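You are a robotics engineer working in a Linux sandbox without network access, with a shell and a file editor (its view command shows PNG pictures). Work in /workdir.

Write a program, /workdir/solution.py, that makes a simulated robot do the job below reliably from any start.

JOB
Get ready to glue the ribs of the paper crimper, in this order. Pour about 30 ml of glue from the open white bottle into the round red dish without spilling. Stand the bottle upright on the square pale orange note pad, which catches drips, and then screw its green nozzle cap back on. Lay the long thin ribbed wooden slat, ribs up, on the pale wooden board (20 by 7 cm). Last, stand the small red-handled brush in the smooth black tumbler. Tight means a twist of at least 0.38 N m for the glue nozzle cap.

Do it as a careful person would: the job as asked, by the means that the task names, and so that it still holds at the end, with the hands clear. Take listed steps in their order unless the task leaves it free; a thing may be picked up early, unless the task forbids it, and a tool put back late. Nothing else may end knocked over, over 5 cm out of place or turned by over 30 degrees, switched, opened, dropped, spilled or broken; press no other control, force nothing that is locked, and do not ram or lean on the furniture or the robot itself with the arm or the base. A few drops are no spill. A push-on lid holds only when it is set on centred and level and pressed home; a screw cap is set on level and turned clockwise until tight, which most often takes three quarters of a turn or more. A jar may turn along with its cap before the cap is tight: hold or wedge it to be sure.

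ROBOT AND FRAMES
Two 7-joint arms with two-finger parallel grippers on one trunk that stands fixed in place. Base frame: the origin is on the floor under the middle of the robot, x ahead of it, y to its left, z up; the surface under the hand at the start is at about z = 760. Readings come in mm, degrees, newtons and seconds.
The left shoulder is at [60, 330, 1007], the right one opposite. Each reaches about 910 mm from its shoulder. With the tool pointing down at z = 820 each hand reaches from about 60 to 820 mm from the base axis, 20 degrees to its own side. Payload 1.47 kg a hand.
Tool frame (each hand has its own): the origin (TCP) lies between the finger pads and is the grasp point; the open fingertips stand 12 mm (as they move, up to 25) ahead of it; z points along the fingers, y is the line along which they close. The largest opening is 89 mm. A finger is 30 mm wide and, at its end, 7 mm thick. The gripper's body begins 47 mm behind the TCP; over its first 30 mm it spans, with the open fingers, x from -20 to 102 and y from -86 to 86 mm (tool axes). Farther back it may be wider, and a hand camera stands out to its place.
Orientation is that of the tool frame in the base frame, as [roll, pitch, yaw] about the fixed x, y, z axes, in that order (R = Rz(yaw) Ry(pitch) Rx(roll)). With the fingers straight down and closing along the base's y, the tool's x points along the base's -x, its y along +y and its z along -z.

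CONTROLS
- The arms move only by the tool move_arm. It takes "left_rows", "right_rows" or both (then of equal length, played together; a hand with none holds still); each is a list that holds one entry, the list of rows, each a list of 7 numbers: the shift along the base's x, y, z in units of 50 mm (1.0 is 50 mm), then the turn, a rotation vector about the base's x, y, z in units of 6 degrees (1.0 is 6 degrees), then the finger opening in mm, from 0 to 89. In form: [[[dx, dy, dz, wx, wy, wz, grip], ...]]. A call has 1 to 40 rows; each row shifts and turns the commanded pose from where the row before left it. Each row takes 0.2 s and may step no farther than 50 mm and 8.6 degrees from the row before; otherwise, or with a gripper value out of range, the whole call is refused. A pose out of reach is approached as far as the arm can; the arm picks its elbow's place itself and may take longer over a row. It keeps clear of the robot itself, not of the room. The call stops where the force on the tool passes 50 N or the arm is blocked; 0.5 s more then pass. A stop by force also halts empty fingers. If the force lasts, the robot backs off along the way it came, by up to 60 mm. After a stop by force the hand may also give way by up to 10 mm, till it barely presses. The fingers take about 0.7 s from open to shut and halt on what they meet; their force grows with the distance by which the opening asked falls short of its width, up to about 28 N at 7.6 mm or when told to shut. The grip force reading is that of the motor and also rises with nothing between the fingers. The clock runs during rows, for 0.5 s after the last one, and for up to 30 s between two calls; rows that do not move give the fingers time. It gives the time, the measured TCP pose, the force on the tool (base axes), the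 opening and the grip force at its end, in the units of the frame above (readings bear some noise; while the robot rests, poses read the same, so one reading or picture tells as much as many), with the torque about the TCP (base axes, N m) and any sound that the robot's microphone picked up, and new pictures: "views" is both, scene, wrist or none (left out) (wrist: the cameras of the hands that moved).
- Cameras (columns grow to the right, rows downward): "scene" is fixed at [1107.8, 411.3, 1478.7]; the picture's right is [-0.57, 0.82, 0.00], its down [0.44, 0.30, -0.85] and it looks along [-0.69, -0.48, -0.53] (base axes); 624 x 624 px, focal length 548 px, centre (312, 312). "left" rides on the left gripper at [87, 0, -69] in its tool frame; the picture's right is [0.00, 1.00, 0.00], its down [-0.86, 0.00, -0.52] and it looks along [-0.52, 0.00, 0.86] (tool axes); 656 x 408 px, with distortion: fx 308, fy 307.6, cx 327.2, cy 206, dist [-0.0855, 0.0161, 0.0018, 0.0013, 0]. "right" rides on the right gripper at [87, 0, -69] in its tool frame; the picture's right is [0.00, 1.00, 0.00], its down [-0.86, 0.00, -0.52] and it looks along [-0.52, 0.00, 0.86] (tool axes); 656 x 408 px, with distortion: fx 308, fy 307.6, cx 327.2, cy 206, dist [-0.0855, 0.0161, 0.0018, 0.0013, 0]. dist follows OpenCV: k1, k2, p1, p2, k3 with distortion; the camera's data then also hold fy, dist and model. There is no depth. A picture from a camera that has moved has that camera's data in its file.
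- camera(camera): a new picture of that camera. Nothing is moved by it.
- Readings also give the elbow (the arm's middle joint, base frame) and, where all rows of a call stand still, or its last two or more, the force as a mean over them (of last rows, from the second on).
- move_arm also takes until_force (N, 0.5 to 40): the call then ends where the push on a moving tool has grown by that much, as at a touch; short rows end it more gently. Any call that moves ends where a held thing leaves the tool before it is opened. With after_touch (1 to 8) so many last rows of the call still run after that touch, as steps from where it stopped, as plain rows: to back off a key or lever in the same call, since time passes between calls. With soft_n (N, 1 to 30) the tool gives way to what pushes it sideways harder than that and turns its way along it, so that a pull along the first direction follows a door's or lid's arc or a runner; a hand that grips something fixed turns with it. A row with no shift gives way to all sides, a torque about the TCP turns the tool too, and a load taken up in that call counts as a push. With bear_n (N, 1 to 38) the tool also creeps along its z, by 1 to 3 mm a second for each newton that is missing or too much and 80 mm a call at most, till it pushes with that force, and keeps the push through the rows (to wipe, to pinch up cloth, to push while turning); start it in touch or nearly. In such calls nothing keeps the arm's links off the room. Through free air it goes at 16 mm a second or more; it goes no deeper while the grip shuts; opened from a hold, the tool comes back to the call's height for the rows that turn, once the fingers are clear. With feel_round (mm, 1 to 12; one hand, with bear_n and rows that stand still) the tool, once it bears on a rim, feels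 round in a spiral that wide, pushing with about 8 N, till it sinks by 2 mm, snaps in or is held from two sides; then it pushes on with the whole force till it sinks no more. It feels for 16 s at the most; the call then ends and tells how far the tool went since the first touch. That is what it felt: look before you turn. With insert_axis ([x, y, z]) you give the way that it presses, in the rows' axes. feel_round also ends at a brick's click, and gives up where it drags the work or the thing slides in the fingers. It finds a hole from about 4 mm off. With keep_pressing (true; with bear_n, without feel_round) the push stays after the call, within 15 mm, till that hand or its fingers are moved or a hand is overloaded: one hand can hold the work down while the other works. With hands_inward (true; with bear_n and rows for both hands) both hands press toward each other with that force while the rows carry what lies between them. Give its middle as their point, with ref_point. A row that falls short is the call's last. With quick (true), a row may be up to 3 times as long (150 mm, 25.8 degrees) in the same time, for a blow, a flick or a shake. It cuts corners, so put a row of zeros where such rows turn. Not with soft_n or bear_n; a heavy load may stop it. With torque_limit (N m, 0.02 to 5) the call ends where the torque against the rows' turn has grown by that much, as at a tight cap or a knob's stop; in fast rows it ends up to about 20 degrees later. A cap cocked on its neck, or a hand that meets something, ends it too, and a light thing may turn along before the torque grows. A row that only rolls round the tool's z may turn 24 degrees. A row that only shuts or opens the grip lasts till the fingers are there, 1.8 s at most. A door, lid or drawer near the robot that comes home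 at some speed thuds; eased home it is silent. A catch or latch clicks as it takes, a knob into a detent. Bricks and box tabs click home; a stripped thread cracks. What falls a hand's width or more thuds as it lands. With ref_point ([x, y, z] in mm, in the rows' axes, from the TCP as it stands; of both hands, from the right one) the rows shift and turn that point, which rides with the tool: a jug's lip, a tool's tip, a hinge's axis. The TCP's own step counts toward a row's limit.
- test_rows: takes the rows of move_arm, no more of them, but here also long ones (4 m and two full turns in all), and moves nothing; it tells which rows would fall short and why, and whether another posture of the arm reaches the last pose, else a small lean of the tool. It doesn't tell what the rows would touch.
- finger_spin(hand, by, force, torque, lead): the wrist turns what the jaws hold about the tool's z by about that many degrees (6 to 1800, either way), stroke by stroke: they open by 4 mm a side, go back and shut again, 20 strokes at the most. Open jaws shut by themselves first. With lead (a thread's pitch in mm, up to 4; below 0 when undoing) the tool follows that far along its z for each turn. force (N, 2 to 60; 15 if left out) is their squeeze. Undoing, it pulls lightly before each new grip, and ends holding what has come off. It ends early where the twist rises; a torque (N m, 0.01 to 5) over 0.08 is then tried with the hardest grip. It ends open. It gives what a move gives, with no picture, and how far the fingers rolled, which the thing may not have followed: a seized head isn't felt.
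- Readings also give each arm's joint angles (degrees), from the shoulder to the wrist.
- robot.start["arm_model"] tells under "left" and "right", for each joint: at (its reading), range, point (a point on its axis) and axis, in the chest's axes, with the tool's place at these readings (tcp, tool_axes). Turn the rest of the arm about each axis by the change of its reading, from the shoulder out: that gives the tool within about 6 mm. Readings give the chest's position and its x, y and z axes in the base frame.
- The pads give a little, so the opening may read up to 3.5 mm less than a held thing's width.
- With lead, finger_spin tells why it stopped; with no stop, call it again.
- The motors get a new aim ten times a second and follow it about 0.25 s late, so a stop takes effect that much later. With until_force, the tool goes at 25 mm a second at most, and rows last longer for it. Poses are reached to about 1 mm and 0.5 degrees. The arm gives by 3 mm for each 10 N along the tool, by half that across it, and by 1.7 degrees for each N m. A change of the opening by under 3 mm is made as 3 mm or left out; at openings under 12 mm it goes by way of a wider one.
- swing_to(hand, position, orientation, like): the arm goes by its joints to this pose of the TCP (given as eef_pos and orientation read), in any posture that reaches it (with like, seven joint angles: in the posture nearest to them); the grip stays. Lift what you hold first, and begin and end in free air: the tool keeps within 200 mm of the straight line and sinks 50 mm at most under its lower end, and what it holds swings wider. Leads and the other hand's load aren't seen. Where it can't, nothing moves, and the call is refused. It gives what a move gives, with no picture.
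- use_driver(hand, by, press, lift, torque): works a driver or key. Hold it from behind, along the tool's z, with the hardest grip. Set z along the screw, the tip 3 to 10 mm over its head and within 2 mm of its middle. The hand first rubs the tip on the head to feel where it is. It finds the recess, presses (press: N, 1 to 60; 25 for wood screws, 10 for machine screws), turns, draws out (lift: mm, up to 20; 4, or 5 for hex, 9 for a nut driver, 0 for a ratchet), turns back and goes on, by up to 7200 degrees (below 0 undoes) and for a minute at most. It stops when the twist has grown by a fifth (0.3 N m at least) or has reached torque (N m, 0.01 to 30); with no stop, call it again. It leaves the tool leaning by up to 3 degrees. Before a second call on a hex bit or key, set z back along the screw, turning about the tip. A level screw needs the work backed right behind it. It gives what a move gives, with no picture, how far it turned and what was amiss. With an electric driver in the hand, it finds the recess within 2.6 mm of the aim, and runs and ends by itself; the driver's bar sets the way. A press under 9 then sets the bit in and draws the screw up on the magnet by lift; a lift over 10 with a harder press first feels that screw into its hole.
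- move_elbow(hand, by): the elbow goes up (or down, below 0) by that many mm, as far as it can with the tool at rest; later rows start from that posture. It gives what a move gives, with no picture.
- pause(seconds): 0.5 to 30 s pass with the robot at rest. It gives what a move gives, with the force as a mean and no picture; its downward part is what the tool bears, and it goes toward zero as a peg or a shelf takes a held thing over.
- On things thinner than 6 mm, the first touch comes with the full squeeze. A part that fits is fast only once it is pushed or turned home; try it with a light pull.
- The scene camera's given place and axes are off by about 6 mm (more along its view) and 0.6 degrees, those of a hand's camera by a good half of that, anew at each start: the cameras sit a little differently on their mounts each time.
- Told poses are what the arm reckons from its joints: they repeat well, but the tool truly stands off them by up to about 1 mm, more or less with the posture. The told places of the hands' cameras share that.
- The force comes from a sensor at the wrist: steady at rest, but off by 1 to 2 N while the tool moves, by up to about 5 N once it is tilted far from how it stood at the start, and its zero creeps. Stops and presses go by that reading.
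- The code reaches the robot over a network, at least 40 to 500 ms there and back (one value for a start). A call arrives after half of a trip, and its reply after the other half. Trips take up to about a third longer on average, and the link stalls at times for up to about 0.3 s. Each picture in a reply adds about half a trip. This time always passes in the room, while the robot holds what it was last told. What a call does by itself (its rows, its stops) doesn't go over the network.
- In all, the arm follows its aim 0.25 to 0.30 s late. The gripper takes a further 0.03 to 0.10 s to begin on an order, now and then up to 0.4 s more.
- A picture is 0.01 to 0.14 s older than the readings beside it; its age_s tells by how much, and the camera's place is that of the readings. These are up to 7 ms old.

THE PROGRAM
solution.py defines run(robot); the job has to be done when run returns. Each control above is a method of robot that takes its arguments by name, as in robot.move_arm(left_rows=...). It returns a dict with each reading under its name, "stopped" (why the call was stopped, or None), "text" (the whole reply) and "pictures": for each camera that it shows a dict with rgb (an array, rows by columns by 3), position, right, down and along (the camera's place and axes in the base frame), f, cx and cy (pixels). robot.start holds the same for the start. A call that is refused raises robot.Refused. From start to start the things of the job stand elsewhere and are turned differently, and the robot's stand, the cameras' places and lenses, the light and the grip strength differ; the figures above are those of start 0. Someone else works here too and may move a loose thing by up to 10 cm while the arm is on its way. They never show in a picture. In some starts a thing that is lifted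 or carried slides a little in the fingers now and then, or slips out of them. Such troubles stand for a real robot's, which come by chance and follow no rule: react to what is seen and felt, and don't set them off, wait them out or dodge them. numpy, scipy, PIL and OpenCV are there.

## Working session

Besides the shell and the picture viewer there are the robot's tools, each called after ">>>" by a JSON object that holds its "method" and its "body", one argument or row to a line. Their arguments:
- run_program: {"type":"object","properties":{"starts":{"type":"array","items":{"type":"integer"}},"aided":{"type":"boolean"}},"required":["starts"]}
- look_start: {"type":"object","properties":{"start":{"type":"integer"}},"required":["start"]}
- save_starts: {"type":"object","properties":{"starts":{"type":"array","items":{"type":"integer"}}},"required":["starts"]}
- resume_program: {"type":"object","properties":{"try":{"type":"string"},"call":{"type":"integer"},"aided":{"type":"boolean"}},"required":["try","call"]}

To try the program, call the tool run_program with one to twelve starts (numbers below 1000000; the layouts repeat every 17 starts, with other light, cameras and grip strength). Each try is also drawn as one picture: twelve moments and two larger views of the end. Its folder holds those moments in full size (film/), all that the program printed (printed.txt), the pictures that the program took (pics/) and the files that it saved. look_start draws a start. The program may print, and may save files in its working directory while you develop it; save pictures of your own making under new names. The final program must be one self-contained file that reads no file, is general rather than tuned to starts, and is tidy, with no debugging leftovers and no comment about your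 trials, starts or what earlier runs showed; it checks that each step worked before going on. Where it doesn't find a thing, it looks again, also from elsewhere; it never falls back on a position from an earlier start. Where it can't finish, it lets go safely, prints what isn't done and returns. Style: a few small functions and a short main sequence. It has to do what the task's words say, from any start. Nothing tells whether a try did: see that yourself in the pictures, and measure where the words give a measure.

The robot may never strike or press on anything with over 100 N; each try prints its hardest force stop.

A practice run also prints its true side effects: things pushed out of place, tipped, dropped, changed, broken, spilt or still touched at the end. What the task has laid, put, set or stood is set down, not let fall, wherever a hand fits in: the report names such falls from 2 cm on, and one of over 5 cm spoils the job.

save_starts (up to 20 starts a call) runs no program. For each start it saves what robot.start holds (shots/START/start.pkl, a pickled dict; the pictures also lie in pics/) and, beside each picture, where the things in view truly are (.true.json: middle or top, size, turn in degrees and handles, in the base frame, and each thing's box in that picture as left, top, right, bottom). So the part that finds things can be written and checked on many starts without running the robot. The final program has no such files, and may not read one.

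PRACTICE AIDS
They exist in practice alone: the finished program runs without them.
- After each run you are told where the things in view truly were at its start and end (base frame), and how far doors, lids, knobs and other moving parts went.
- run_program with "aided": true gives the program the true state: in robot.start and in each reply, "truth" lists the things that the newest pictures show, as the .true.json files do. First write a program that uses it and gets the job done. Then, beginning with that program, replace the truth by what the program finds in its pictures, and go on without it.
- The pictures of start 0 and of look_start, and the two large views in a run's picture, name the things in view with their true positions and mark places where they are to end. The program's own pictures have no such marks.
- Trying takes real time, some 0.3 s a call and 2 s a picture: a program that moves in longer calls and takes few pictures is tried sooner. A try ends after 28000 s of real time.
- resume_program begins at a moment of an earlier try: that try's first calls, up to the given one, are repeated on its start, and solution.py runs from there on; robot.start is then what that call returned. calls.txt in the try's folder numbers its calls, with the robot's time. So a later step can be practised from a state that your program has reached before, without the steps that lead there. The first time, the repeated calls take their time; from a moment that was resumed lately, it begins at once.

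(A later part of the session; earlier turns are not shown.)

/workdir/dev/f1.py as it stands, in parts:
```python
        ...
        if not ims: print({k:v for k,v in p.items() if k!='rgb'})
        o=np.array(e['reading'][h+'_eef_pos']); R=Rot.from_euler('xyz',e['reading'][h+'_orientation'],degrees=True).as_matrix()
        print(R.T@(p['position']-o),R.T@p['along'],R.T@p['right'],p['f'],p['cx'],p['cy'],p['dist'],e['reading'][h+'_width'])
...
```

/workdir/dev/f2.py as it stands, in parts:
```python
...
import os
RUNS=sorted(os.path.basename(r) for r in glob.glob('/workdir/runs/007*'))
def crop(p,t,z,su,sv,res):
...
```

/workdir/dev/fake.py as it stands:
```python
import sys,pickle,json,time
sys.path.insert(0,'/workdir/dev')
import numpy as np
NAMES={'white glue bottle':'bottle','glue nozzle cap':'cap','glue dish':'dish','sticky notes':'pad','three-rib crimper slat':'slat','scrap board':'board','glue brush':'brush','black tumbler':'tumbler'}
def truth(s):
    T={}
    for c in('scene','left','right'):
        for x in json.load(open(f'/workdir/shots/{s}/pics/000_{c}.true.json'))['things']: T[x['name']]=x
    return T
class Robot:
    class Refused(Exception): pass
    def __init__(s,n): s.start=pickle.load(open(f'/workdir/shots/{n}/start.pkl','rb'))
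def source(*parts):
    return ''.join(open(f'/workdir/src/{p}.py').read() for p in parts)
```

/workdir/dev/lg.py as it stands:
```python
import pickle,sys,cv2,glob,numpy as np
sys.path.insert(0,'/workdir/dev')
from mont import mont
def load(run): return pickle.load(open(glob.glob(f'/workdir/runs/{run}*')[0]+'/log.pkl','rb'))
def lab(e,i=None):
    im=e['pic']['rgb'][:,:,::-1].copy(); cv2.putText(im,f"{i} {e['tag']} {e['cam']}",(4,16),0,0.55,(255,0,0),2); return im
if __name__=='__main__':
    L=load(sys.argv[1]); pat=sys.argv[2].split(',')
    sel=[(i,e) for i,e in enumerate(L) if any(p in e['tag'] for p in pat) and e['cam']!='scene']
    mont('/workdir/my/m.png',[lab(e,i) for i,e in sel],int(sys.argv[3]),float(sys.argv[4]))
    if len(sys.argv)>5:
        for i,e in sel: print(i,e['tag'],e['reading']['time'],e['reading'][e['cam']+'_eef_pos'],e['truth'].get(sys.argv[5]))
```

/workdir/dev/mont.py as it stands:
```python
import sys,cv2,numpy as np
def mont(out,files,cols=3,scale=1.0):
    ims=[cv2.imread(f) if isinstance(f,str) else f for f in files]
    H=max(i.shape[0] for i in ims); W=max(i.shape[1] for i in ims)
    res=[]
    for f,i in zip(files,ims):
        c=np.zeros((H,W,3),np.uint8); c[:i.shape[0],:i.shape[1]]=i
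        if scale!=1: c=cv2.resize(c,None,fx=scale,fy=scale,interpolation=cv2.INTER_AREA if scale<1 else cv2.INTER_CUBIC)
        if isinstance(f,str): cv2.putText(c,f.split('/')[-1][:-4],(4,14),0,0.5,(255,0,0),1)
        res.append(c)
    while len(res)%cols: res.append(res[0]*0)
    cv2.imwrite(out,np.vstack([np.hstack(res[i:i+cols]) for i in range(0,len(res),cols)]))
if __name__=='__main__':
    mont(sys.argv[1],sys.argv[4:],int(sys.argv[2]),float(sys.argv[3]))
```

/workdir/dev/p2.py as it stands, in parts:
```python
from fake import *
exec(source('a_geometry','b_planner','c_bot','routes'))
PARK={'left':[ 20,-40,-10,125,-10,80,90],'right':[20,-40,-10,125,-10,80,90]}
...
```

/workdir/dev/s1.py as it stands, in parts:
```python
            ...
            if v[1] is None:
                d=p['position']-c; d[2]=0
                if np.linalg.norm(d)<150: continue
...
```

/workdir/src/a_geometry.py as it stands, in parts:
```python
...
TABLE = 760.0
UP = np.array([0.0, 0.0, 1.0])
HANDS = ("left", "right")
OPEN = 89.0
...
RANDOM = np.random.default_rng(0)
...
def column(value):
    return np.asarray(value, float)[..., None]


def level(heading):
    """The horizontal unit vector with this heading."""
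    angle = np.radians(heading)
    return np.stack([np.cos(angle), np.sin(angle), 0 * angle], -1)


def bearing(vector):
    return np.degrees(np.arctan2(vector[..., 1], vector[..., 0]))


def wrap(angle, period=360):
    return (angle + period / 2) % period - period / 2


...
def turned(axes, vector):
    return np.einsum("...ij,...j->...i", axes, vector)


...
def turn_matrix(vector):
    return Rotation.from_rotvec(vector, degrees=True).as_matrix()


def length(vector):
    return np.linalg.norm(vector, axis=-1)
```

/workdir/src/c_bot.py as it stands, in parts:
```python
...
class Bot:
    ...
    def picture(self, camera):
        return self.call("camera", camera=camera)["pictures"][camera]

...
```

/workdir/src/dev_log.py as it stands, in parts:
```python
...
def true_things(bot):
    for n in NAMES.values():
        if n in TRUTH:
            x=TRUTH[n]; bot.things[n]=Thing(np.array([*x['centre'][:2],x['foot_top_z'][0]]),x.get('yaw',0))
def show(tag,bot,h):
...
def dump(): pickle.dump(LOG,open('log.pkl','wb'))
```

View /workdir/my/m.png

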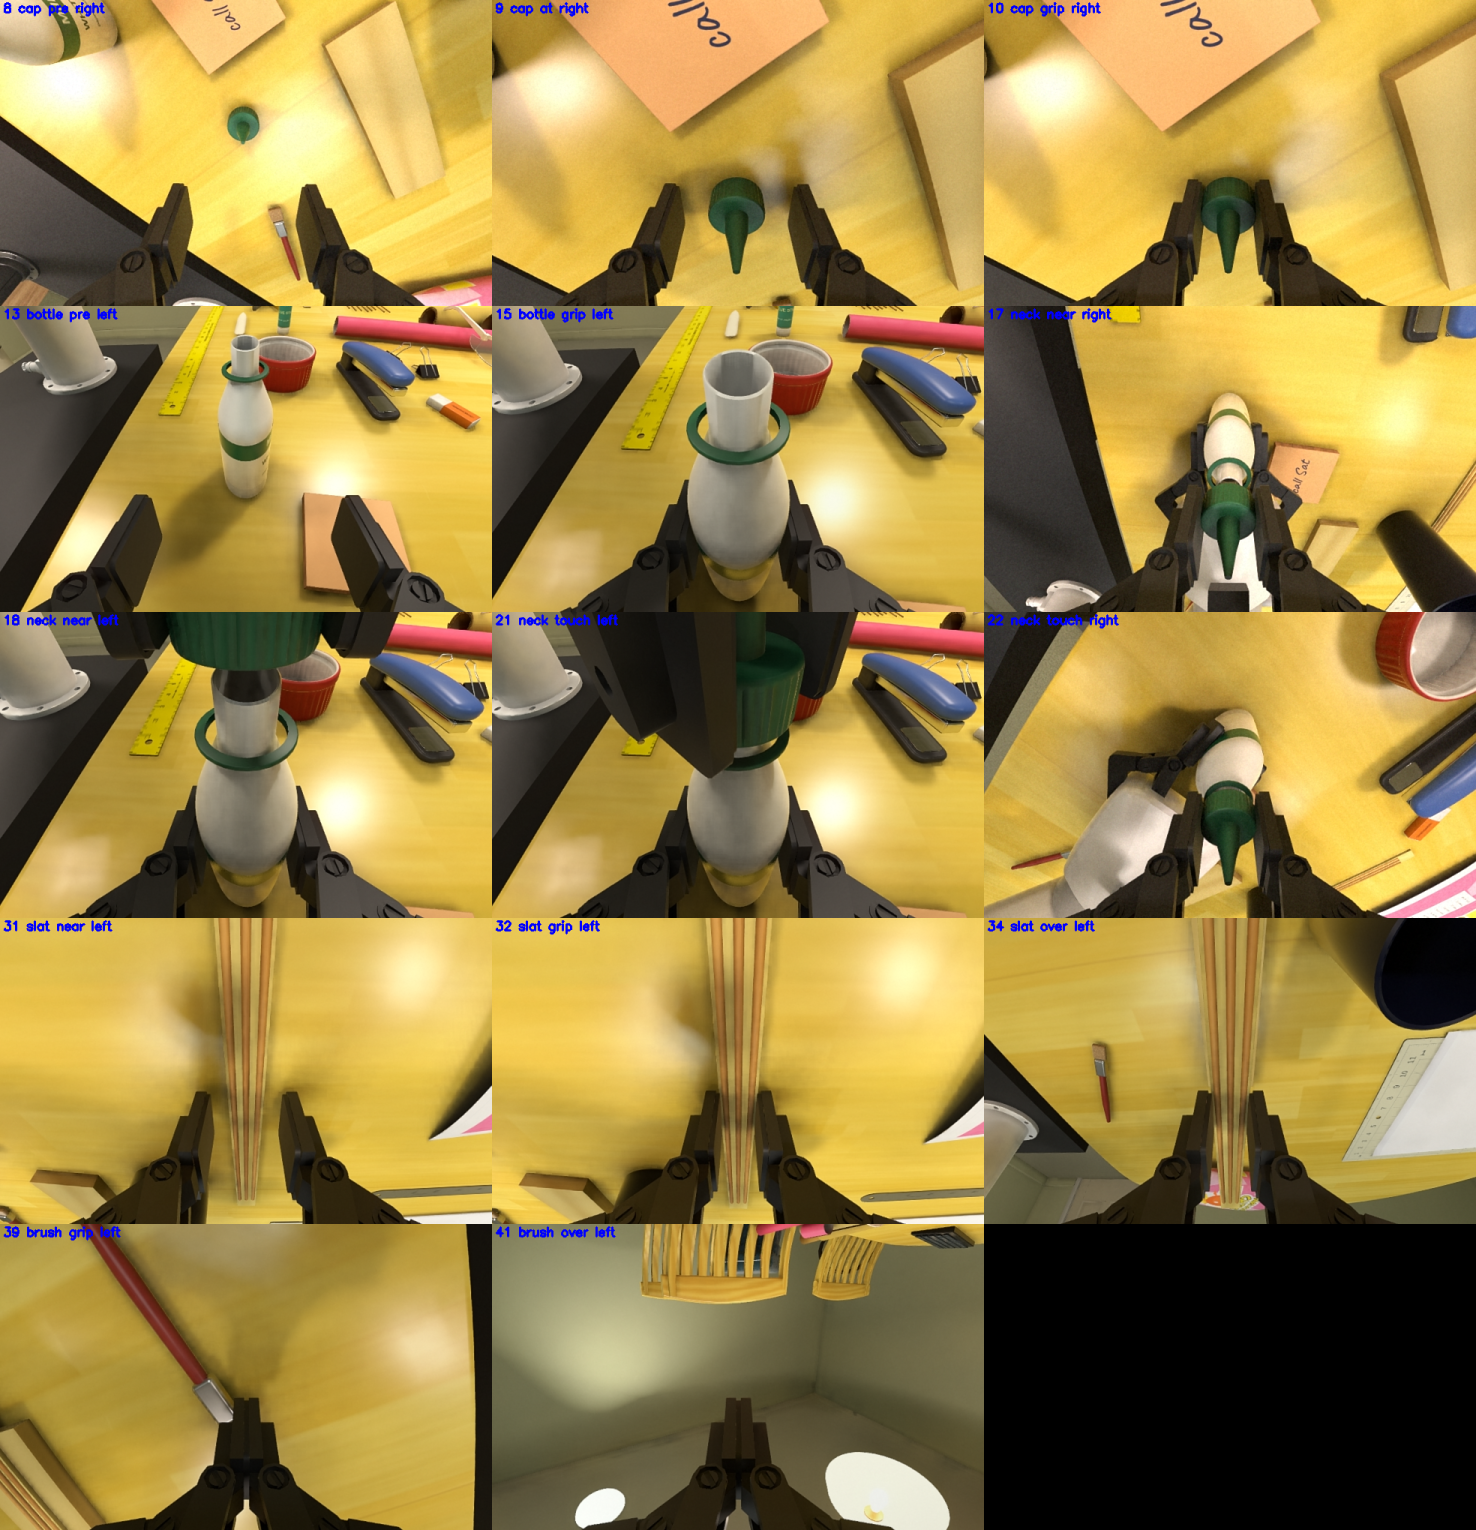

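```bash
cd /workdir && cat > src/d_vision.py <<'E'
# ---------------------------------------------------------------- seeing

FEATURES = ("green", "red", "orange", "black", "white", "pale", "bright", "warm")
MARGIN = 30
AREA = ((210, 830), (-470, 470))


def ramp(value, start, end):
    return ((value - start) / (end - start)).clip(0, 1)


def tones(rgb, blur):
    """Brightness, redness and blueness on a log scale, so that their contrasts do not depend on the light."""
    r, g, b = cv2.split(np.log(cv2.GaussianBlur(rgb, (0, 0), blur) + 12))
    return (r + g + b) / 3, r - g, b - g


def features(rgb, blur):
    """One picture for each of the FEATURES; a difference of 1 or more is a clear contrast."""
    light, red, blue = tones(rgb, blur)
    return [2 * ramp(red, 0.1, -0.4) * ramp(blue, 0.1, -0.1) * ramp(light, 3.0, 3.4),
            2 * ramp(red, 0.2, 0.7),
            2 * ramp(red, 0.12, 0.22) * ramp(red, 0.45, 0.35) * ramp(blue, -0.65, -0.45) * ramp(light, 4.2, 4.6),
            2 * ramp(light, 5.0, 3.2) * ramp(abs(red), 0.5, 0.25),
            2 * ramp(blue, -0.6, -0.2) * ramp(abs(red - 0.05), 0.25, 0.1) * ramp(light, 3.8, 4.4),
            10 * blue.clip(None, -0.25), 8 * light, 20 * red.clip(0, 0.35) * ramp(red, 0.6, 0.45)]


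def fingertip(opening):
    return 25.5 - 13.5 * (opening / OPEN) ** 2.5


class View:
    """An undistorted picture and its camera. What the fingers hide, and all beyond the frame, reads as NaN."""

    def __init__(self, picture, correction=0.0, hand_pose=None, opening=OPEN):
        height, width = picture["rgb"].shape[:2]
        lens = np.array([[picture["f"], 0, picture["cx"]], [0, picture.get("fy", picture["f"]), picture["cy"]], [0, 0, 1]])
        wider = lens + [[0, 0, MARGIN], [0, 0, MARGIN], [0, 0, 0]]
        maps = cv2.initUndistortRectifyMap(lens, np.array(picture.get("dist", [0.0] * 5)), None, wider,
                                           (width + 2 * MARGIN, height + 2 * MARGIN), cv2.CV_32FC1)
        self.rgb = cv2.remap(picture["rgb"].astype(np.float32), *maps, cv2.INTER_LINEAR, borderMode=cv2.BORDER_REPLICATE)
        self.position, self.focal = np.array(picture["position"]) + correction, picture["f"]
        self.matrix = wider @ np.array([picture[axis] for axis in ("right", "down", "along")])
        hidden = ((maps[0] < 0) | (maps[0] > width - 1) | (maps[1] < 0) | (maps[1] > height - 1)).astype(np.uint8)
        for side in (1, -1) if hand_pose else ():
            tip = fingertip(opening) + 1
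            corners = np.array([(x, side * (opening / 2 + y), tip + z) for x in (-16, 16)
                                for y, z in ((0, 0), (9, 0), (0, -70), (17, -33), (60, -80))])
            outline = self.project(hand_pose[0] + corners @ hand_pose[1].T)
            cv2.fillConvexPoly(hidden, cv2.convexHull(outline.astype(np.int32)), 1)
        hidden[[0, -1]] = 1
        self.veil, self.stacks = np.where(hidden, np.nan, 0).astype(np.float32), {}

    def project(self, points):
        rays = (points - self.position) @ self.matrix.T
        return (rays[..., :2] / rays[..., 2:].clip(1e-3)).clip(-5000, 5000).astype(np.float32)

    def read(self, image, points):
        """What an image of this view shows at the points (rows by columns by 3)."""
        return cv2.remap(image + self.veil, self.project(points), None, cv2.INTER_LINEAR, borderValue=np.nan)

    def contrasts(self, model, positions, axes, spread):
        """For each pose and edge of a model, from -1 to 1, how clearly the edge shows; NaN where it is hidden."""
        blur = 0.7 if spread < 2.5 else 1.8
        if blur not in self.stacks:
            self.stacks[blur] = np.vstack([image + self.veil for image in features(self.rgb, blur)])
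        eyes = turned(np.swapaxes(axes, -1, -2), self.position - positions)
        front, back = (eyes @ normal.T > (model.point * normal).sum(1) for normal in (model.front, model.back))
        shown = np.flatnonzero((front != back).any(0))
        if not len(shown):
            return np.zeros((len(positions), 0))
        edges = Model(*(part[shown] for part in model))
        spread += length(eyes).mean() / self.focal
        inner, outer = (edges.point + edges.outward * np.minimum(edges.room[:, [i]], spread) * (2 * i - 1) for i in (0, 1))
        cameras = np.concatenate([self.matrix @ axes, ((positions - self.position) @ self.matrix.T)[..., None]], 2)
        points = np.c_[np.vstack([inner, outer]), np.ones(2 * len(shown))].astype(np.float32)
        u, v, depth = (cameras[:, i].astype(np.float32) @ points.T for i in range(3))
        depth, rows = depth.clip(1e-3), len(self.veil)
        v = (v / depth).clip(0, rows - 1) + np.tile(edges.feature * rows, 2).astype(np.float32)
        inside, outside = np.hsplit(cv2.remap(self.stacks[blur], (u / depth).clip(-2, 5000), v, cv2.INTER_LINEAR, borderValue=np.nan), 2)
        return np.where((front != back)[:, shown], np.tanh(inside - outside), np.nan)


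# ---------------------------------------------------------------- models

Model = namedtuple("Model", "point outward front back room feature")
Model.__doc__ = """Points on edges. One shows where just one of its two faces (front, back: their normals) is
turned to the camera. Its feature is then higher inside than outside, within the room that it has on either side."""


def edges(feature, point, outward, front=UP, back=0 * UP, room=(9, 9)):
    point = np.reshape(point, (-1, 3)).astype(float)
    vectors = [np.broadcast_to(vector, point.shape) for vector in (outward, front, back)]
    return Model(point, *vectors, np.tile(room, (len(point), 1)), np.full(len(point), FEATURES.index(feature)))


def join(*models):
    return Model(*(np.concatenate(parts) for parts in zip(*models)))


def line(feature, start, end, count, outward, **how):
    return edges(feature, np.linspace(start, end, count), outward, **how)


def oval(reach, z, count=24, offset=0):
    """Points round an ellipse with these half axes, and its normals."""
    around = level((np.arange(count) + offset) * 360 / count)
    a, b = np.broadcast_to(reach, 2)
    normals = around * [b, a, 0]
    return around * [a, b, 0] + z * UP, normals / column(length(normals))


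def box(a, b, z):
    """Points round a rectangle with these half sides, and its normals."""
    sides = [(level(turn), level(turn + 90), *((a, b) if turn % 180 == 0 else (b, a))) for turn in (0, 90, 180, 270)]
    places = [(far * normal + along * across + z * UP, normal) for normal, across, far, half in sides
              for along in np.linspace(3 - half, half - 3, int(half / 12) + 4)]
    return tuple(np.array(places).transpose(1, 0, 2))


def crease(feature, section, below, above, **how):
    """The outline where two faces meet all round; below and above are the elevations of their normals."""
    points, normals = section
    front, back = (np.cos(angle) * normals + np.sin(angle) * UP for angle in np.radians([below, above]))
    return edges(feature, points, normals, front, back, **how)


def flanks(feature, reaches, heights, **how):
    """The outline at the sides of a round body whose half axes change evenly between two heights."""
    parts = []
    for share in np.linspace(0.2, 0.8, 2 + int(np.ptp(heights) / 30)):
        reach, z = (np.multiply(pair[0], 1 - share) + np.multiply(pair[1], share) for pair in (reaches, heights))
        slope = (np.mean(reaches[0]) - np.mean(reaches[1])) / np.ptp(heights)
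        parts.append(edges(feature, *oval(reach, z), *(oval(reach, z, offset=half)[1] + slope * UP for half in (-0.5, 0.5)), **how))
    return join(*parts)


def drum(feature, radius, low, high, **how):
    return join(crease(feature, oval(radius, low), -90, 0, **how), crease(feature, oval(radius, high), 0, 90, **how),
                flanks(feature, (radius, radius), (low, high), **how))


def slab(feature, a, b, height):
    return join(crease(feature, box(a, b, 0), -90, 0), crease(feature, box(a, b, height), 0, 90))


def both_sides(feature, start, end, count, **how):
    """An edge along x at y > 0 and its mirror image."""
    return join(*(line(feature, np.multiply(start, [1, side, 1]), np.multiply(end, [1, side, 1]), count, [0, side, 0], **how)
                  for side in (1, -1)))


def band(feature, reach, low, high):
    return join(*(edges(feature, oval(reach, z)[0], way * UP, oval(reach, z)[1] - 0.3 * UP, room=(6, 9)) for z, way in ((low, -1), (high, 1))))


def hoop(feature, outer, inner, z):
    points, normals = oval(inner, z)
    room = ((outer - inner) / 2, 9)
    return join(edges(feature, *oval(outer, z), room=room), edges(feature, points, -normals, room=room))


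BODY = (29, 20)
RING = hoop("green", 14.8, 11.6, 110)
MODELS = {
    "bottle": join(RING, band("green", BODY, 48, 64), crease("white", oval(BODY, 1), -90, 0), crease("white", oval(BODY, 72), 0, 20),
                   flanks("white", (BODY, BODY), (0, 48)), flanks("white", (BODY, (14, 10)), (76, 106))),
    "cap": join(drum("green", 15, 0, 17), flanks("green", (4.5, 2), (26, 46), room=(2, 9))),
    "dish": join(crease("red", oval(42, 1), -90, 0), flanks("red", (42, 45), (0, 46)), edges("white", *oval(41.5, 46)),
                 edges("red", *oval(45, 46), room=(1.5, 9))),
    "pad": slab("orange", 38, 38, 10),
    "tumbler": drum("black", 37, 0, 125),
    "board": join(slab("pale", 100, 30, 12), edges("bright", *box(100, 30, 12), room=(9, 2))),
    "slat": join(both_sides("warm", (-120, 7.8, 4), (120, 7.8, 4), 16, room=(1.5, 9)),
                 both_sides("warm", (-112, 1.5, 4), (112, 1.5, 4), 8, room=(1.5, 1.7)),
                 *(line("warm", (end * 124, -6.3, 4), (end * 124, 6.3, 4), 3, (end, 0, 0)) for end in (1, -1))),
    "brush": join(both_sides("red", (-76, 2.8, 4), (36, 4.8, 5), 10, room=(3, 9)), both_sides("white", (45, 8, 5), (59, 8, 5), 3, room=(5, 9)),
                  *(line("red", (x, -1.5, 6), (x, 1.5, 6), 2, (np.sign(x), 0, 0)) for x in (-82, 41)),
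                  line("white", (63, -5, 8), (63, 5, 8), 2, (1, 0, 0))),
}
YAWS = {"bottle": (180, 45), "pad": (90, 10), "board": (180, 6), "slat": (180, 4), "brush": (360, 8)}
FINGER_MODEL = join(*(line("black", np.multiply(start, [1, side, 1]), np.multiply(end, [1, side, 1]), 8, np.multiply(outward, [1, side, 1]),
                           front=[1, 0, 0], room=(2, 9))
                      for side in (1, -1) for start, end, outward in (((14.5, 45.5, 12), (14.5, 50.5, 12), (0.7, 0, 0.7)),
                                                                      ((12, 44.4, 12), (-12, 44.4, 12), (0, -0.7, 0.7)),
                                                                      ((-15, 44.4, 9), (-15, 44.4, -15), (-0.7, -0.7, 0)),
                                                                      ((14.5, 51.4, 10), (14.5, 51.4, -3), (0.7, 0.7, 0)))))


# ---------------------------------------------------------------- fitting

Fit = namedtuple("Fit", "position axes score")


def match(views, model, positions, axes, spread):
    """How well a model shows at each of these poses: 1 is perfect, 0 not at all."""
    total, count = np.zeros(len(positions)), np.zeros(len(positions))
    for view in views:
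        pixels = view.project(positions)
        near = np.flatnonzero((abs(pixels - np.divide(view.veil.shape[::-1], 2)) < (450, 320)).all(1) | (len(positions) < 999))
        for i in np.array_split(near, len(near) // 2000 + 1) if len(near) else ():
            contrasts = view.contrasts(model, positions[i], axes[i], spread)
            total[i] += np.nansum(contrasts, 1)
            count[i] += np.isfinite(contrasts).sum(1)
    return total / (count + 10)


def refine(views, model, pose, reach, rounds=9, count=160):
    """The best pose near this one; reach is how far to look, in shifts along and turns about the model's axes."""
    def poses(steps):
        return pose[0] + steps[:, :3] @ pose[1].T, pose[1] @ turn_matrix(steps[:, 3:])

    reach = np.array(reach, float)
    centre, cloud = np.zeros(6), RANDOM.normal(0, 0.5, (4 * count, 6))
    for spread in np.geomspace(np.clip(reach[:3].max() / 2, 1, 4), 0.3, rounds):
        score = match(views, model, *poses(cloud * reach), spread) - 0.01 * (cloud ** 2).sum(1)
        best = cloud[np.argsort(-score)[:12]]
        centre = best[:5].mean(0)
        cloud = best[RANDOM.integers(6, size=count)] + RANDOM.normal(0, 0.2, (count, 12)) @ (best - best.mean(0)) + RANDOM.normal(0, 0.01, (count, 6))
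    positions, axes = poses(centre[None] * reach)
    return Fit(positions[0], axes[0], match(views, model, positions, axes, 0.8)[0])


def upright(yaw):
    return turn_matrix(column(yaw) * UP)


def find(views, name, area=AREA, z=TABLE, tries=6):
    """The best places of a thing that stands or lies in its usual way within an area, the best first."""
    model, (period, step) = MODELS[name], YAWS.get(name, (1, 1))
    x, y, yaw = (grid.ravel() for grid in np.meshgrid(np.arange(*area[0], 7.0), np.arange(*area[1], 7.0), np.arange(0, period, step)))
    positions, axes = np.c_[x, y, np.full(len(x), z)], upright(yaw)
    if len(x) > 30000:
        some = Model(*(part[::3] for part in model))
        good = np.argsort(-match(views, some, positions, axes, 4))[:5000]
        positions, axes = positions[good], axes[good]
    score, fits = match(views, model, positions, axes, 4), []
    for _ in range(tries):
        i = score.argmax()
        fits.append(refine(views, model, (positions[i], axes[i]), (10, 10, 0, 0, 0, step * (period > 1))))
        score[(length(positions - positions[i]) < 20) & (axes[:, 0] @ axes[i, 0] > 0.9)] = -1
    return sorted(fits, key=lambda fit: -fit.score)


E
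cat > dev/v0.py <<'E'
import sys,glob,time,pickle; sys.path.insert(0,'/workdir/dev')
from fake import source
from lg import load
from mont import mont
exec(source('a_geometry','d_vision'))
np.set_printoptions(precision=2,suppress=True,linewidth=160)
def hand_pose(e,h=None):
    h=h or e['cam']; r=e['reading']
    return np.array(r[h+'_eef_pos'],float),Rotation.from_euler('xyz',r[h+'_orientation'],degrees=True).as_matrix()
def mount(e):
    pose=hand_pose(e); f=refine([View(e['pic'])],FINGER_MODEL,pose,(6,6,6,0,0,0),rounds=12)
    return pose[1].T@(pose[0]-f.position),f.score
def view(e,corr=None):
    if e['cam']=='scene': return View(e['pic'])
    pose=hand_pose(e)
    return View(e['pic'],0. if corr is None else pose[1]@corr[e['cam']],pose,e['reading'][e['cam']+'_width'])
def true_pose(t): return np.array([*t['centre'][:2],t['foot_top_z'][0]]),upright(t['yaw'])
def draw(v,model,pose,size=None,zoom=3,text=''):
    eye=pose[1].T@(v.position-pose[0]); s=((eye-model.point)*model.front).sum(1)>0; b=((eye-model.point)*model.back).sum(1)>0
    px=v.project(pose[0]+model.point[s!=b]@pose[1].T); im=v.rgb[:,:,::-1].clip(0,255).astype(np.uint8); im[np.isnan(v.veil)]//=2; im[np.isnan(v.veil),0]+=60
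    H,W=im.shape[:2]; ok=(px[:,0]>0)&(px[:,0]<W)&(px[:,1]>0)&(px[:,1]<H)
    if not ok.any(): return np.zeros((size or 300,size or 300,3),np.uint8)
    lo,hi=px[ok].min(0),px[ok].max(0); c=(lo+hi)/2; half=(hi-lo).max()/2+8; size=size or 300; k=size/2/half
    out=cv2.warpAffine(im,np.array([[k,0,size/2-k*c[0]],[0,k,size/2-k*c[1]]]),(size,size),flags=cv2.INTER_CUBIC)
    for p,f in zip(px,model.feature[s!=b]): cv2.circle(out,tuple(((p-c)*k*16+size*8).astype(int)),20,[(255,0,255),(255,255,0),(255,0,0),(0,0,255),(255,0,0),(255,0,0),(0,0,255),(255,0,0)][f],-1,cv2.LINE_AA,4)
    cv2.putText(out,text,(3,14),0,0.45,(255,255,255),2);cv2.putText(out,text,(3,14),0,0.45,(0,0,0),1); return out
RUNS=[r.split('/')[-1] for r in sorted(glob.glob('/workdir/runs/007*'))]
E
cat > dev/v1.py <<'E'
from v0 import *
ims=[];M=[]
for r in RUNS:
    L=load(r)
    for h in HANDS:
        res=[mount(e) for e in L[:6] if e['cam']==h]
        print(r,h,*[f'{m} {s:.2f}' for m,s in res]); M.append(np.median([m for m,s in res],0))
print(np.mean(M,0),np.std(M,0))
for r in RUNS[:2]:
    L=load(r); e=L[3]; m,s=mount(e); pose=hand_pose(e); v=View(e['pic'],pose[1]@m)
    for sl in(slice(0,32),slice(32,64)): ims.append(draw(v,Model(*(p[sl] for p in FINGER_MODEL)),pose,400))
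mont('/workdir/my/m.png',ims,4)
E
cd dev && time python v1.py
```

```text
007_start34 left [-0.92 -7.91  2.61] 0.70 [ 0.65 -5.96  2.78] 0.63 [-0.33 -5.61  3.61] 0.48
007_start34 right [-0.15 -0.18  2.24] 0.69 [-0.46  0.56  2.  ] 0.67 [-0.44  0.73  2.26] 0.67
007_start35 left [-4.25 -0.69  5.75] 0.74 [-5.11  1.07  6.23] 0.54 [-4.6   0.84  5.74] 0.67
007_start35 right [-1.49 -0.14  3.9 ] 0.72 [-2.05  0.99  4.13] 0.68 [-1.62  0.82  3.4 ] 0.70
007_start36 left [ 3.18 -0.34  2.82] 0.70 [ 1.98 -1.21  2.38] 0.58 [ 1.9  -0.78  2.23] 0.66
007_start36 right [2.44 0.82 5.59] 0.72 [0.82 0.67 5.5 ] 0.69 [0.87 0.2  5.36] 0.68
007_start37 left [-1.99 -0.2  -3.27] 0.62 [-2.06  1.9  -2.17] 0.65 [-1.57  2.07 -2.82] 0.64
007_start37 right [-3.85  2.87 10.4 ] 0.68 [-3.08  3.3   9.2 ] 0.66 [-3.95  4.11  8.98] 0.65
007_start38 left [ 0.73 -3.09 -2.36] 0.61 [ 0.58 -1.85 -3.43] 0.58 [-0.34 -1.96 -2.95] 0.61
007_start38 right [1.63 0.38 5.1 ] 0.74 [0.77 1.24 4.82] 0.70 [1.   1.22 4.07] 0.71
007_start41 left [-5.35  0.67  0.08] 0.72 [-3.06  0.89 -0.68] 0.62 [-3.13  0.79 -0.05] 0.67
007_start41 right [-1.86  2.28  1.42] 0.59 [-1.57  2.9   0.53] 0.68 [-1.66  3.2   0.41] 0.69
007_start42 left [2.67 3.09 0.75] 0.69 [2.38 0.5  1.18] 0.62 [2.22 0.69 0.59] 0.67
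007_start42 right [ 2.58 -1.06  2.2 ] 0.72 [ 2.22 -1.82  1.7 ] 0.70 [ 1.76 -1.91  1.8 ] 0.70
007_start43 left [-4.81  1.18  1.91] 0.63 [-6.95 -0.62  3.09] 0.57 [-6.45 -1.24  2.89] 0.64
007_start43 right [1.45 0.92 6.22] 0.73 [ 0.29 -0.06  5.34] 0.72 [0.52 0.13 5.55] 0.72
007_start44 left [ 1.36 -1.97  6.48] 0.66 [ 3.42 -2.08  6.88] 0.54 [ 3.11 -1.58  7.18] 0.60
007_start44 right [-1.98  1.23  6.45] 0.66 [-1.8   1.4   6.11] 0.65 [-1.45  1.68  6.67] 0.64
007_start45 left [-2.15 -4.11  5.39] 0.69 [-2.1  -3.14  4.31] 0.63 [-1.63 -2.9   3.88] 0.65
007_start45 right [ 3.49  3.27 -1.53] 0.69 [ 2.61  3.39 -1.74] 0.69 [ 2.47  3.94 -1.41] 0.67
007_start46 left [-0.05  0.13 -0.07] 0.67 [-2.07 -0.64 -1.14] 0.61 [-2.2  -0.08 -1.13] 0.70
007_start46 right [-5.69  0.74  5.61] 0.66 [-7.08  0.63  5.33] 0.68 [-6.55  0.09  5.41] 0.51
007_start47 left [-2.31 -0.5   6.62] 0.69 [-1.76 -2.45  6.64] 0.58 [-1.96 -2.41  5.21] 0.60
007_start47 right [0.93 1.54 1.09] 0.65 [0.93 0.16 0.82] 0.70 [0.39 0.77 0.79] 0.64
[-0.93  0.05  2.92] [2.65 2.09 3.19]
real	0m5.810s
user	0m5.033s
sys	0m1.058s
```

View /workdir/my/m.png

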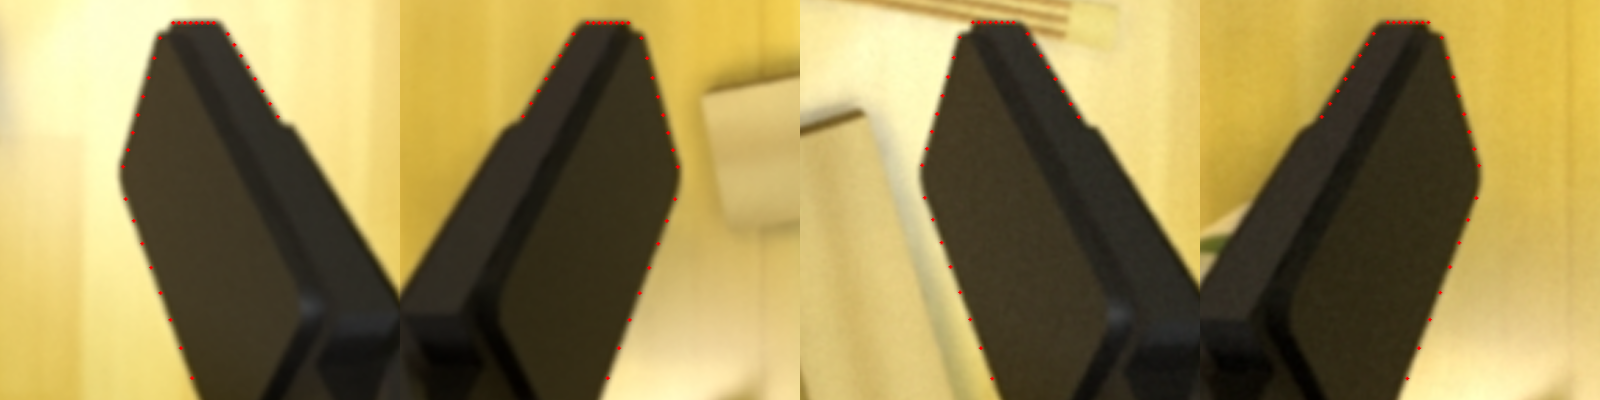

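```bash
cd /workdir/dev && cat > v2.py <<'E'
from v0 import *
names=sys.argv[1].split(',') if len(sys.argv)>1 else list(MODELS)
E={n:[] for n in names}; out={}
for r in RUNS:
    L=load(r); T=L[-1]['truth']
    corr={h:np.median([mount(e)[0] for e in L[2:8] if e['cam']==h],0)-[-0.9,0,2.9] for h in HANDS}
    V=[view(e,corr) for e in L[2:8]]
    for n in names:
        t0=time.time(); F=find(V,n); f=F[0]; tp=true_pose(T[n]); d=tp[1].T@(f.position-tp[0])
        dy=wrap(bearing(f.axes[:,0])-T[n]['yaw'],YAWS.get(n,(1e-3,))[0])
        if n=='bottle': f=refine(V,MODELS[n],f[:2],(3,3,0,0,0,60)); d=tp[1].T@(f.position-tp[0]); dy=wrap(bearing(f.axes[:,0])-T[n]['yaw'],180)
        rest=[g.score for g in F if length(g.position-tp[0])>25]
        E[n].append([d[0],d[1],dy,f.score,max(rest or [0]),time.time()-t0])
for n in names:
    e=np.array(E[n]); print(n)
    for k,c in zip(('dx','dy','dyaw','score','rival'),e.T): print('  ',f'{k:6s}',c.round(2 if k in('score','rival') else 1))
    print('   time',e[:,5].mean().round(2))
E
time python v2.py; python - <<'E'
from v0 import *
for r in RUNS[:2]:
    for e in load(r)[:8]:
        if e['cam']=='left':
            p,R=hand_pose(e); c=e['pic']; print(R.T@(np.array(c['position'])-p),(R.T@np.array(c['along'])*1000).round(),(R.T@np.array(c['right'])*1000).round(),c['f'],c['cx'],c['cy'],e['reading']['left_width'])
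E
```

```text
bottle
   dx     [ 0.3 -0.6  0.4 -0.2  1.2 -1.9  1.   0.5 -0.4  0.4 -1.1 -1.4]
   dy     [ 0.1 -0.5 -0.3  0.7  1.9 -2.2  0.5 -0.6 -0.6 -2.7  0.6  0.6]
   dyaw   [ 8.4  2.   2.8  1.6 13.3 -1.2 10.7  3.5 -2.3 -6.4  8.7 19.1]
   score  [0.38 0.42 0.38 0.49 0.32 0.38 0.39 0.39 0.23 0.43 0.42 0.31]
   rival  [0.2  0.2  0.18 0.18 0.2  0.2  0.15 0.21 0.2  0.19 0.22 0.16]
   time 1.39
cap
   dx     [ 1.   0.1 -0.5 -0.4  3.1  0.5 -0.   0.1  2.1  0.5  1.2 -0.1]
   dy     [ 0.   1.5  0.4 -0.5 -1.1 -3.4 -0.5  0.5  0.4 -2.3 -1.   0.4]
   dyaw   [0. 0. 0. 0. 0. 0. 0. 0. 0. 0. 0. 0.]
   score  [0.51 0.49 0.59 0.61 0.53 0.53 0.53 0.52 0.5  0.54 0.55 0.49]
   rival  [0.32 0.18 0.22 0.27 0.34 0.15 0.28 0.19 0.19 0.21 0.33 0.21]
   time 0.33
dish
   dx     [-0.3  2.2  0.1  0.1  0.3 -3.5  0.4 -0.3  1.1 -1.2  0.3  0.8]
   dy     [-1.  -1.1  0.8  0.6  0.5  0.2  1.6  0.6  1.3 -0.   0.3 -0.4]
   dyaw   [ 0. -0.  0. -0.  0. -0.  0.  0. -0. -0. -0.  0.]
   score  [0.41 0.56 0.44 0.54 0.47 0.54 0.57 0.65 0.39 0.53 0.41 0.48]
   rival  [0.11 0.08 0.1  0.1  0.08 0.11 0.09 0.13 0.09 0.11 0.09 0.08]
   time 0.39
pad
   dx     [-1.5 -2.1  1.3 -0.2 -0.5  1.4 -1.9  5.8 -7.9  0.3  2.5 -1.1]
   dy     [-1.6 -0.2 -0.3 -0.   0.8  3.1  0.4  1.5  0.5  1.3  0.1 -0.7]
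   dyaw   [ 0.3 -0.3 -0.   0.5  0.3 -0.7  0.9  0.  -0.8 -0.2  0.2  1. ]
   score  [0.67 0.63 0.77 0.75 0.59 0.66 0.64 0.41 0.37 0.68 0.54 0.59]
   rival  [0.   0.   0.   0.   0.   0.   0.   0.25 0.   0.   0.   0.  ]
   time 0.6
tumbler
   dx     [-0.2  0.3  1.1  0.2  2.   3.4 -0.4 -1.3 -1.1 -0.8  0.3  2.1]
   dy     [ 0.5  0.5 -0.7  0.1  0.5 -2.6  1.4 -0.  -0.9 -8.4 -0.4 -1.6]
   dyaw   [-0.  0. -0. -0.  0.  0. -0. -0.  0.  0.  0. -0.]
   score  [0.4  0.3  0.33 0.34 0.31 0.3  0.28 0.37 0.3  0.29 0.35 0.35]
   rival  [0.11 0.12 0.18 0.19 0.13 0.17 0.16 0.1  0.1  0.16 0.08 0.12]
   time 0.41
board
   dx     [  0.1 251.6  -0.5 726.9  41.2   0.2 548.2  -0.8 -63.1 642.1 209.2 176.3]
   dy     [  -0.8 -196.5    0.6  254.8 -269.     3.1  -51.2   -0.8  345.    13.2  248.5  347.3]
   dyaw   [ -0.2  72.8  -0.7   0.4  28.8  -0.4  55.6  -0.3 -47.  -15.8  77.7  28.9]
   score  [0.55 0.51 0.54 0.53 0.53 0.58 0.53 0.7  0.57 0.53 0.58 0.52]
   rival  [0.54 0.51 0.52 0.53 0.53 0.52 0.53 0.53 0.57 0.53 0.58 0.52]
   time 2.42
slat
   dx     [   0.9    0.1    0.6    0.5   -1.5   -4.4 -665.8    1.6    1.3   -0.6    2.4   -1.1]
   dy     [ -0.1  -2.3   2.4   0.6   2.2   1.  128.3   0.3   2.    0.7   0.5  -4.3]
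   dyaw   [-0.4 -0.9 -0.3  0.2  0.  -0.5 86.9  0.3  0.  -0.5  0.2  0. ]
   score  [0.44 0.4  0.4  0.68 0.57 0.65 0.52 0.81 0.51 0.41 0.52 0.51]
   rival  [0.41 0.34 0.31 0.34 0.44 0.57 0.52 0.62 0.34 0.31 0.43 0.35]
   time 2.39
brush
   dx     [ -11.5  -11.4   -1.8   -2.    -5.8    0.2   -2.1   -5.4 -151.8    0.4   -8.9  -11.8]
   dy     [  -0.3    3.8    3.     0.8   -0.9   -1.3    0.4   -1.3 -270.2   -1.    -0.    -1. ]
   dyaw   [ 0.2  0.5  0.6  0.8  0.6 -0.4 -0.8 -0.7 88.2 -0.1  0.6 -1.3]
   score  [0.66 0.63 0.58 0.55 0.62 0.66 0.58 0.5  0.34 0.62 0.57 0.43]
   rival  [0.59 0.52 0.45 0.5  0.52 0.52 0.47 0.48 0.34 0.45 0.43 0.38]
   time 1.91
[ 86.82   1.08 -68.85] [-516.   -0.  856.] [   2. 1000.    1.] 308.0 327.2 206.0 88.8
[ 85.9   -0.83 -69.03] [-517.    0.  856.] [   0. 1000.   -0.] 308.0 327.2 206.0 88.8
[ 86.31  -0.76 -69.1 ] [-519.    0.  855.] [   2. 1000.    0.] 308.0 327.2 206.0 88.8
[ 86.18  -0.84 -69.1 ] [-518.    0.  855.] [   2. 1000.    1.] 308.0 327.2 206.0 88.8
[ 86.4    0.75 -68.8 ] [-516.    1.  856.] [   1. 1000.   -1.] 308.0 327.2 206.0 88.8
[ 86.51  -0.7  -69.19] [-518.   -1.  856.] [  -1. 1000.    1.] 308.0 327.2 206.0 88.8
[ 86.82  -0.58 -68.58] [-518.   -1.  855.] [  -0. 1000.    1.] 308.0 327.2 206.0 88.8
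[ 86.44  -0.33 -68.4 ] [-518.   -1.  855.] [   1. 1000.    2.] 308.0 327.2 206.0 88.8
real	2m1.817s
user	3m17.779s
sys	0m1.332s
```

```bash
cd /workdir/dev && cat >> v0.py <<'E'
def mount(e):
    """camera position in the tool frame"""
    pose=hand_pose(e); f=refine([View(e['pic'])],FINGER_MODEL,pose,(6,6,6,0,0,0),rounds=12)
    return pose[1].T@(np.array(e['pic']['position'])-f.position)-[-0.9,0,2.9],f.score
def view(e,corr=None):
    if e['cam']=='scene': return View(e['pic'])
    pose=hand_pose(e)
    return View(e['pic'],pose[0]+pose[1]@corr[e['cam']]-e['pic']['position'],pose,e['reading'][e['cam']+'_width'])
import os
def mounts(r,L):
    f=f'/workdir/my/mount_{r}.pkl'
    if not os.path.exists(f):
        pickle.dump({h:np.median([mount(e)[0] for e in L if e['cam']==h and e['tag']=='survey'],0) for h in HANDS},open(f,'wb'))
    return pickle.load(open(f,'rb'))
def survey_views(r):
    L=load(r); c=mounts(r,L); return [view(e,c) for e in L if e['tag']=='survey' and e['cam']!='scene'],[e for e in L if e['tag']=='survey'][-1]['truth']
def best_view(V,m,pose):
    return max(V,key=lambda v:np.isfinite(v.contrasts(m,pose[0][None],pose[1][None],0.8)).sum()-length(v.position-pose[0])/50)
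E
cat > v3.py <<'E'
from v0 import *
n=sys.argv[1]; m=MODELS[n]; ims=[]
for r in RUNS[int(sys.argv[2]):int(sys.argv[3])]:
    V,T=survey_views(r); tp=true_pose(T[n])
    f=refine(V,m,tp,(3,3,0,0,0,2)); ims.append(draw(best_view(V,m,f),m,f,text=f'{r[4:]} true {f.score:.2f}'))
    if len(sys.argv)>4:
        g=[g for g in find(V,n) if length(g.position-tp[0])>25][0]; ims.append(draw(best_view(V,m,g),m,g,text=f'false {g.score:.2f} {g.position.round()}'))
mont('/workdir/my/m.png',ims,4 if len(sys.argv)>4 else 4)
E
python v3.py board 0 8 f
```

```text
(no output)
```

View /workdir/my/m.png

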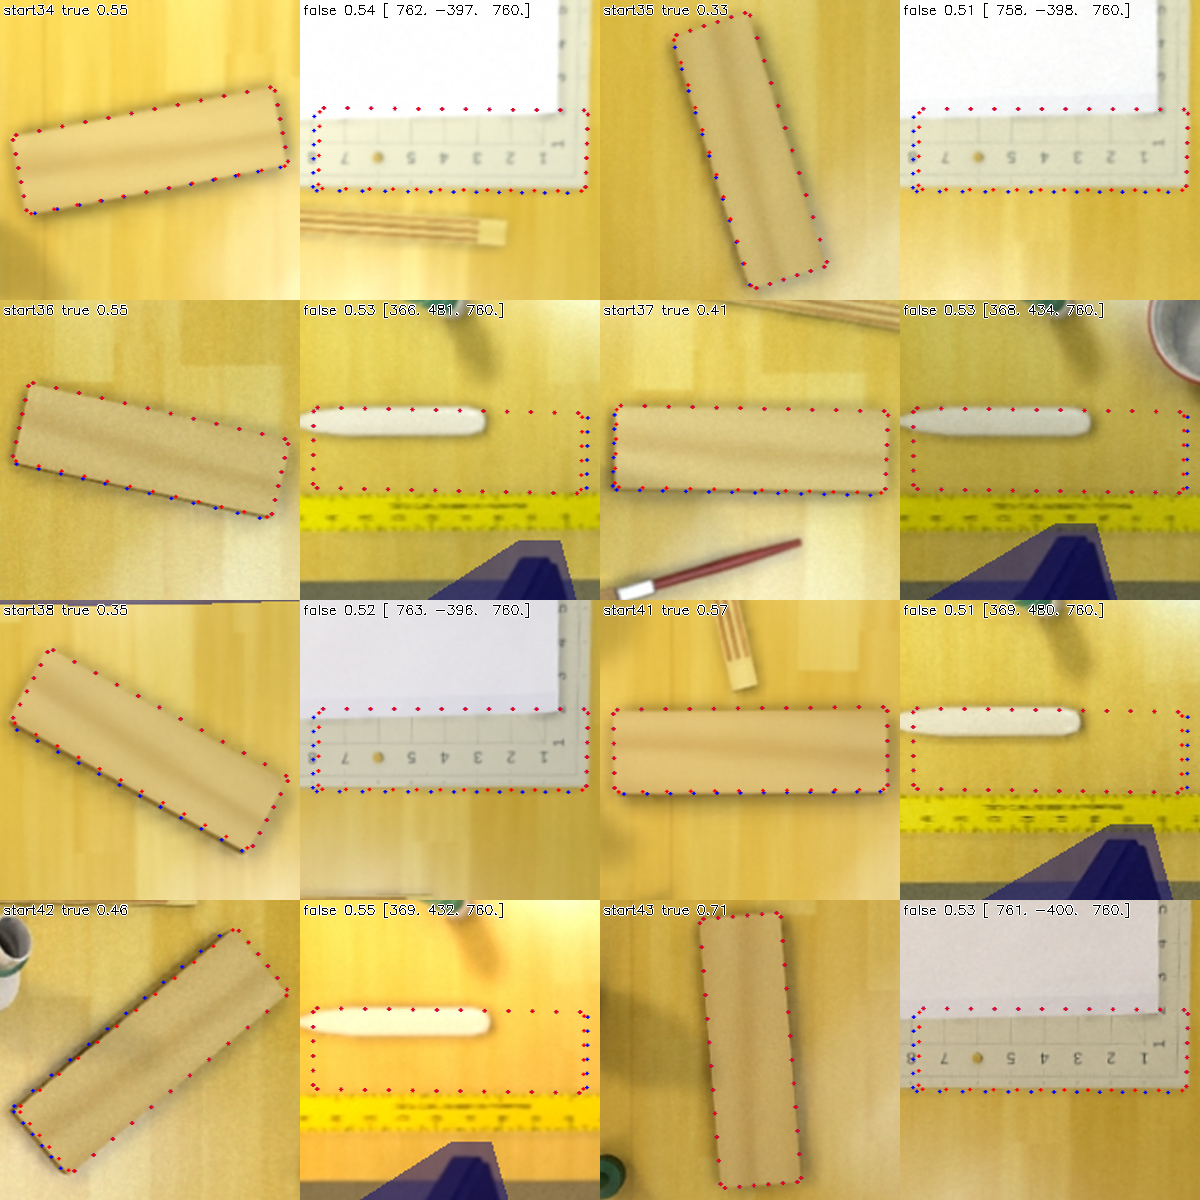

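```bash
cd /workdir/dev && cat > v4.py <<'E'
from v0 import *
# profiles of tones across true edges
def prof(n,pts,nrm,offs):
    out=[]
    for r in RUNS:
        V,T=survey_views(r); tp=true_pose(T[n]); m=MODELS[n]
        for v in V:
            f=refine([v],m,tp,(4,4,0,0,0,1))
            if f.score<0.2: f=tp
            P=f[0]+(pts[:,None]+nrm[:,None]*np.array(offs)[None,:,None])@f[1].T
            t=np.stack([v.read(c,P) for c in tones(v.rgb,0.7)],-1); out.append(t[np.isfinite(t).all((1,2))])
    return np.concatenate(out)
offs=[-5,-2,-1,0,1,2,3,5,8]
for n,sec in(('board',box(100,30,12)),('pad',box(38,38,10))):
    t=prof(n,*sec,offs); print(n,len(t),offs)
    for i,k in enumerate(('light','red','blue')):
        print(' ',k,'inner',np.percentile(t[:,1,i],[1,5,50,95,99]))
        for q in(10,50,90): print('    d',q,np.percentile(t[:,1:2,i]-t[:,:,i],q,axis=0))
pts=np.c_[np.linspace(-110,110,12),np.zeros(12),np.full(12,4)]; offs=[0,1.5,3.15,4.7,6.3,7.8,9,10.5,12,15]
t=prof('slat',pts,np.tile([0,1.,0],(12,1)),offs); print('slat',offs)
for i,k in enumerate(('light','red','blue')):
    print(' ',k,'inner',np.percentile(t[:,0,i],[1,5,50,95,99]))
    for q in(10,50,90): print('    d',q,np.percentile(t[:,:1,i]-t[:,:,i],q,axis=0))
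E
python v4.py; python v3.py brush 0 12; cp ../my/m.png ../my/m1.png;  python v3.py tumbler 0 12; cp ../my/m.png ../my/m2.png; python v3.py bottle 0 12
```

```text
board 1591 [-5, -2, -1, 0, 1, 2, 3, 5, 8]
  light inner [3.72 4.96 5.14 5.26 5.32]
    d 10 [-0.07  0.   -0.   -0.   -0.   -0.01 -0.01 -0.04 -0.07]
    d 50 [-0.02  0.    0.02  0.07  0.11  0.16  0.18  0.17  0.1 ]
    d 90 [0.   0.   0.07 0.18 0.3  0.4  0.48 0.52 0.44]
  red inner [-0.03  0.06  0.11  0.17  0.19]
    d 10 [-0.    0.   -0.01 -0.02 -0.04 -0.06 -0.07 -0.08 -0.06]
    d 50 [ 0.    0.   -0.   -0.01 -0.01 -0.02 -0.02 -0.02 -0.01]
    d 90 [0.01 0.   0.   0.01 0.01 0.01 0.02 0.02 0.02]
  blue inner [-0.64 -0.56 -0.46 -0.36  0.02]
    d 10 [-0.06  0.   -0.   -0.01 -0.01 -0.01 -0.01 -0.03 -0.07]
    d 50 [-0.01  0.    0.01  0.05  0.09  0.13  0.17  0.19  0.2 ]
    d 90 [0.01 0.   0.05 0.12 0.2  0.26 0.3  0.33 0.34]
pad 958 [-5, -2, -1, 0, 1, 2, 3, 5, 8]
  light inner [4.94 5.05 5.2  5.3  5.36]
    d 10 [-0.05  0.    0.    0.    0.02  0.04  0.06  0.05  0.02]
    d 50 [-0.01  0.    0.04  0.1   0.17  0.22  0.25  0.25  0.19]
    d 90 [0.01 0.   0.08 0.2  0.36 0.46 0.55 0.63 0.62]
  red inner [0.15 0.17 0.23 0.3  0.34]
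    d 10 [-0.03  0.   -0.01 -0.02 -0.03 -0.06 -0.07 -0.08 -0.01]
    d 50 [-0.01  0.    0.01  0.02  0.03  0.05  0.06  0.08  0.09]
    d 90 [0.   0.   0.02 0.05 0.07 0.09 0.11 0.12 0.12]
  blue inner [-0.62 -0.53 -0.38 -0.32 -0.3 ]
    d 10 [-0.06  0.   -0.01 -0.01 -0.   -0.    0.01  0.06  0.07]
    d 50 [-0.    0.    0.02  0.06  0.12  0.17  0.2   0.24  0.28]
    d 90 [0.01 0.   0.06 0.15 0.23 0.31 0.36 0.41 0.42]
slat [0, 1.5, 3.15, 4.7, 6.3, 7.8, 9, 10.5, 12, 15]
  light inner [4.68 4.78 4.94 5.1  5.13]
    d 10 [ 0.   -0.14 -0.32 -0.24 -0.11 -0.14 -0.23 -0.26 -0.28 -0.31]
    d 50 [ 0.   -0.1  -0.23 -0.16 -0.05 -0.08 -0.14 -0.15 -0.13 -0.16]
    d 90 [ 0.   -0.06 -0.16 -0.09  0.02 -0.01 -0.05  0.    0.03 -0.05]
  red inner [0.11 0.14 0.21 0.29 0.31]
    d 10 [ 0.    0.02  0.05  0.03 -0.01  0.01  0.03  0.05  0.05  0.06]
    d 50 [0.   0.03 0.07 0.05 0.01 0.02 0.05 0.08 0.08 0.09]
    d 90 [0.   0.05 0.1  0.07 0.02 0.04 0.08 0.11 0.11 0.12]
  blue inner [-0.72 -0.69 -0.58 -0.52 -0.45]
    d 10 [ 0.   -0.08 -0.17 -0.12 -0.04 -0.06 -0.09 -0.11 -0.12 -0.11]
    d 50 [ 0.   -0.06 -0.12 -0.08 -0.02 -0.02 -0.02  0.04  0.1   0.12]
    d 90 [ 0.   -0.03 -0.08 -0.05  0.01  0.02  0.03  0.12  0.2   0.24]
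```

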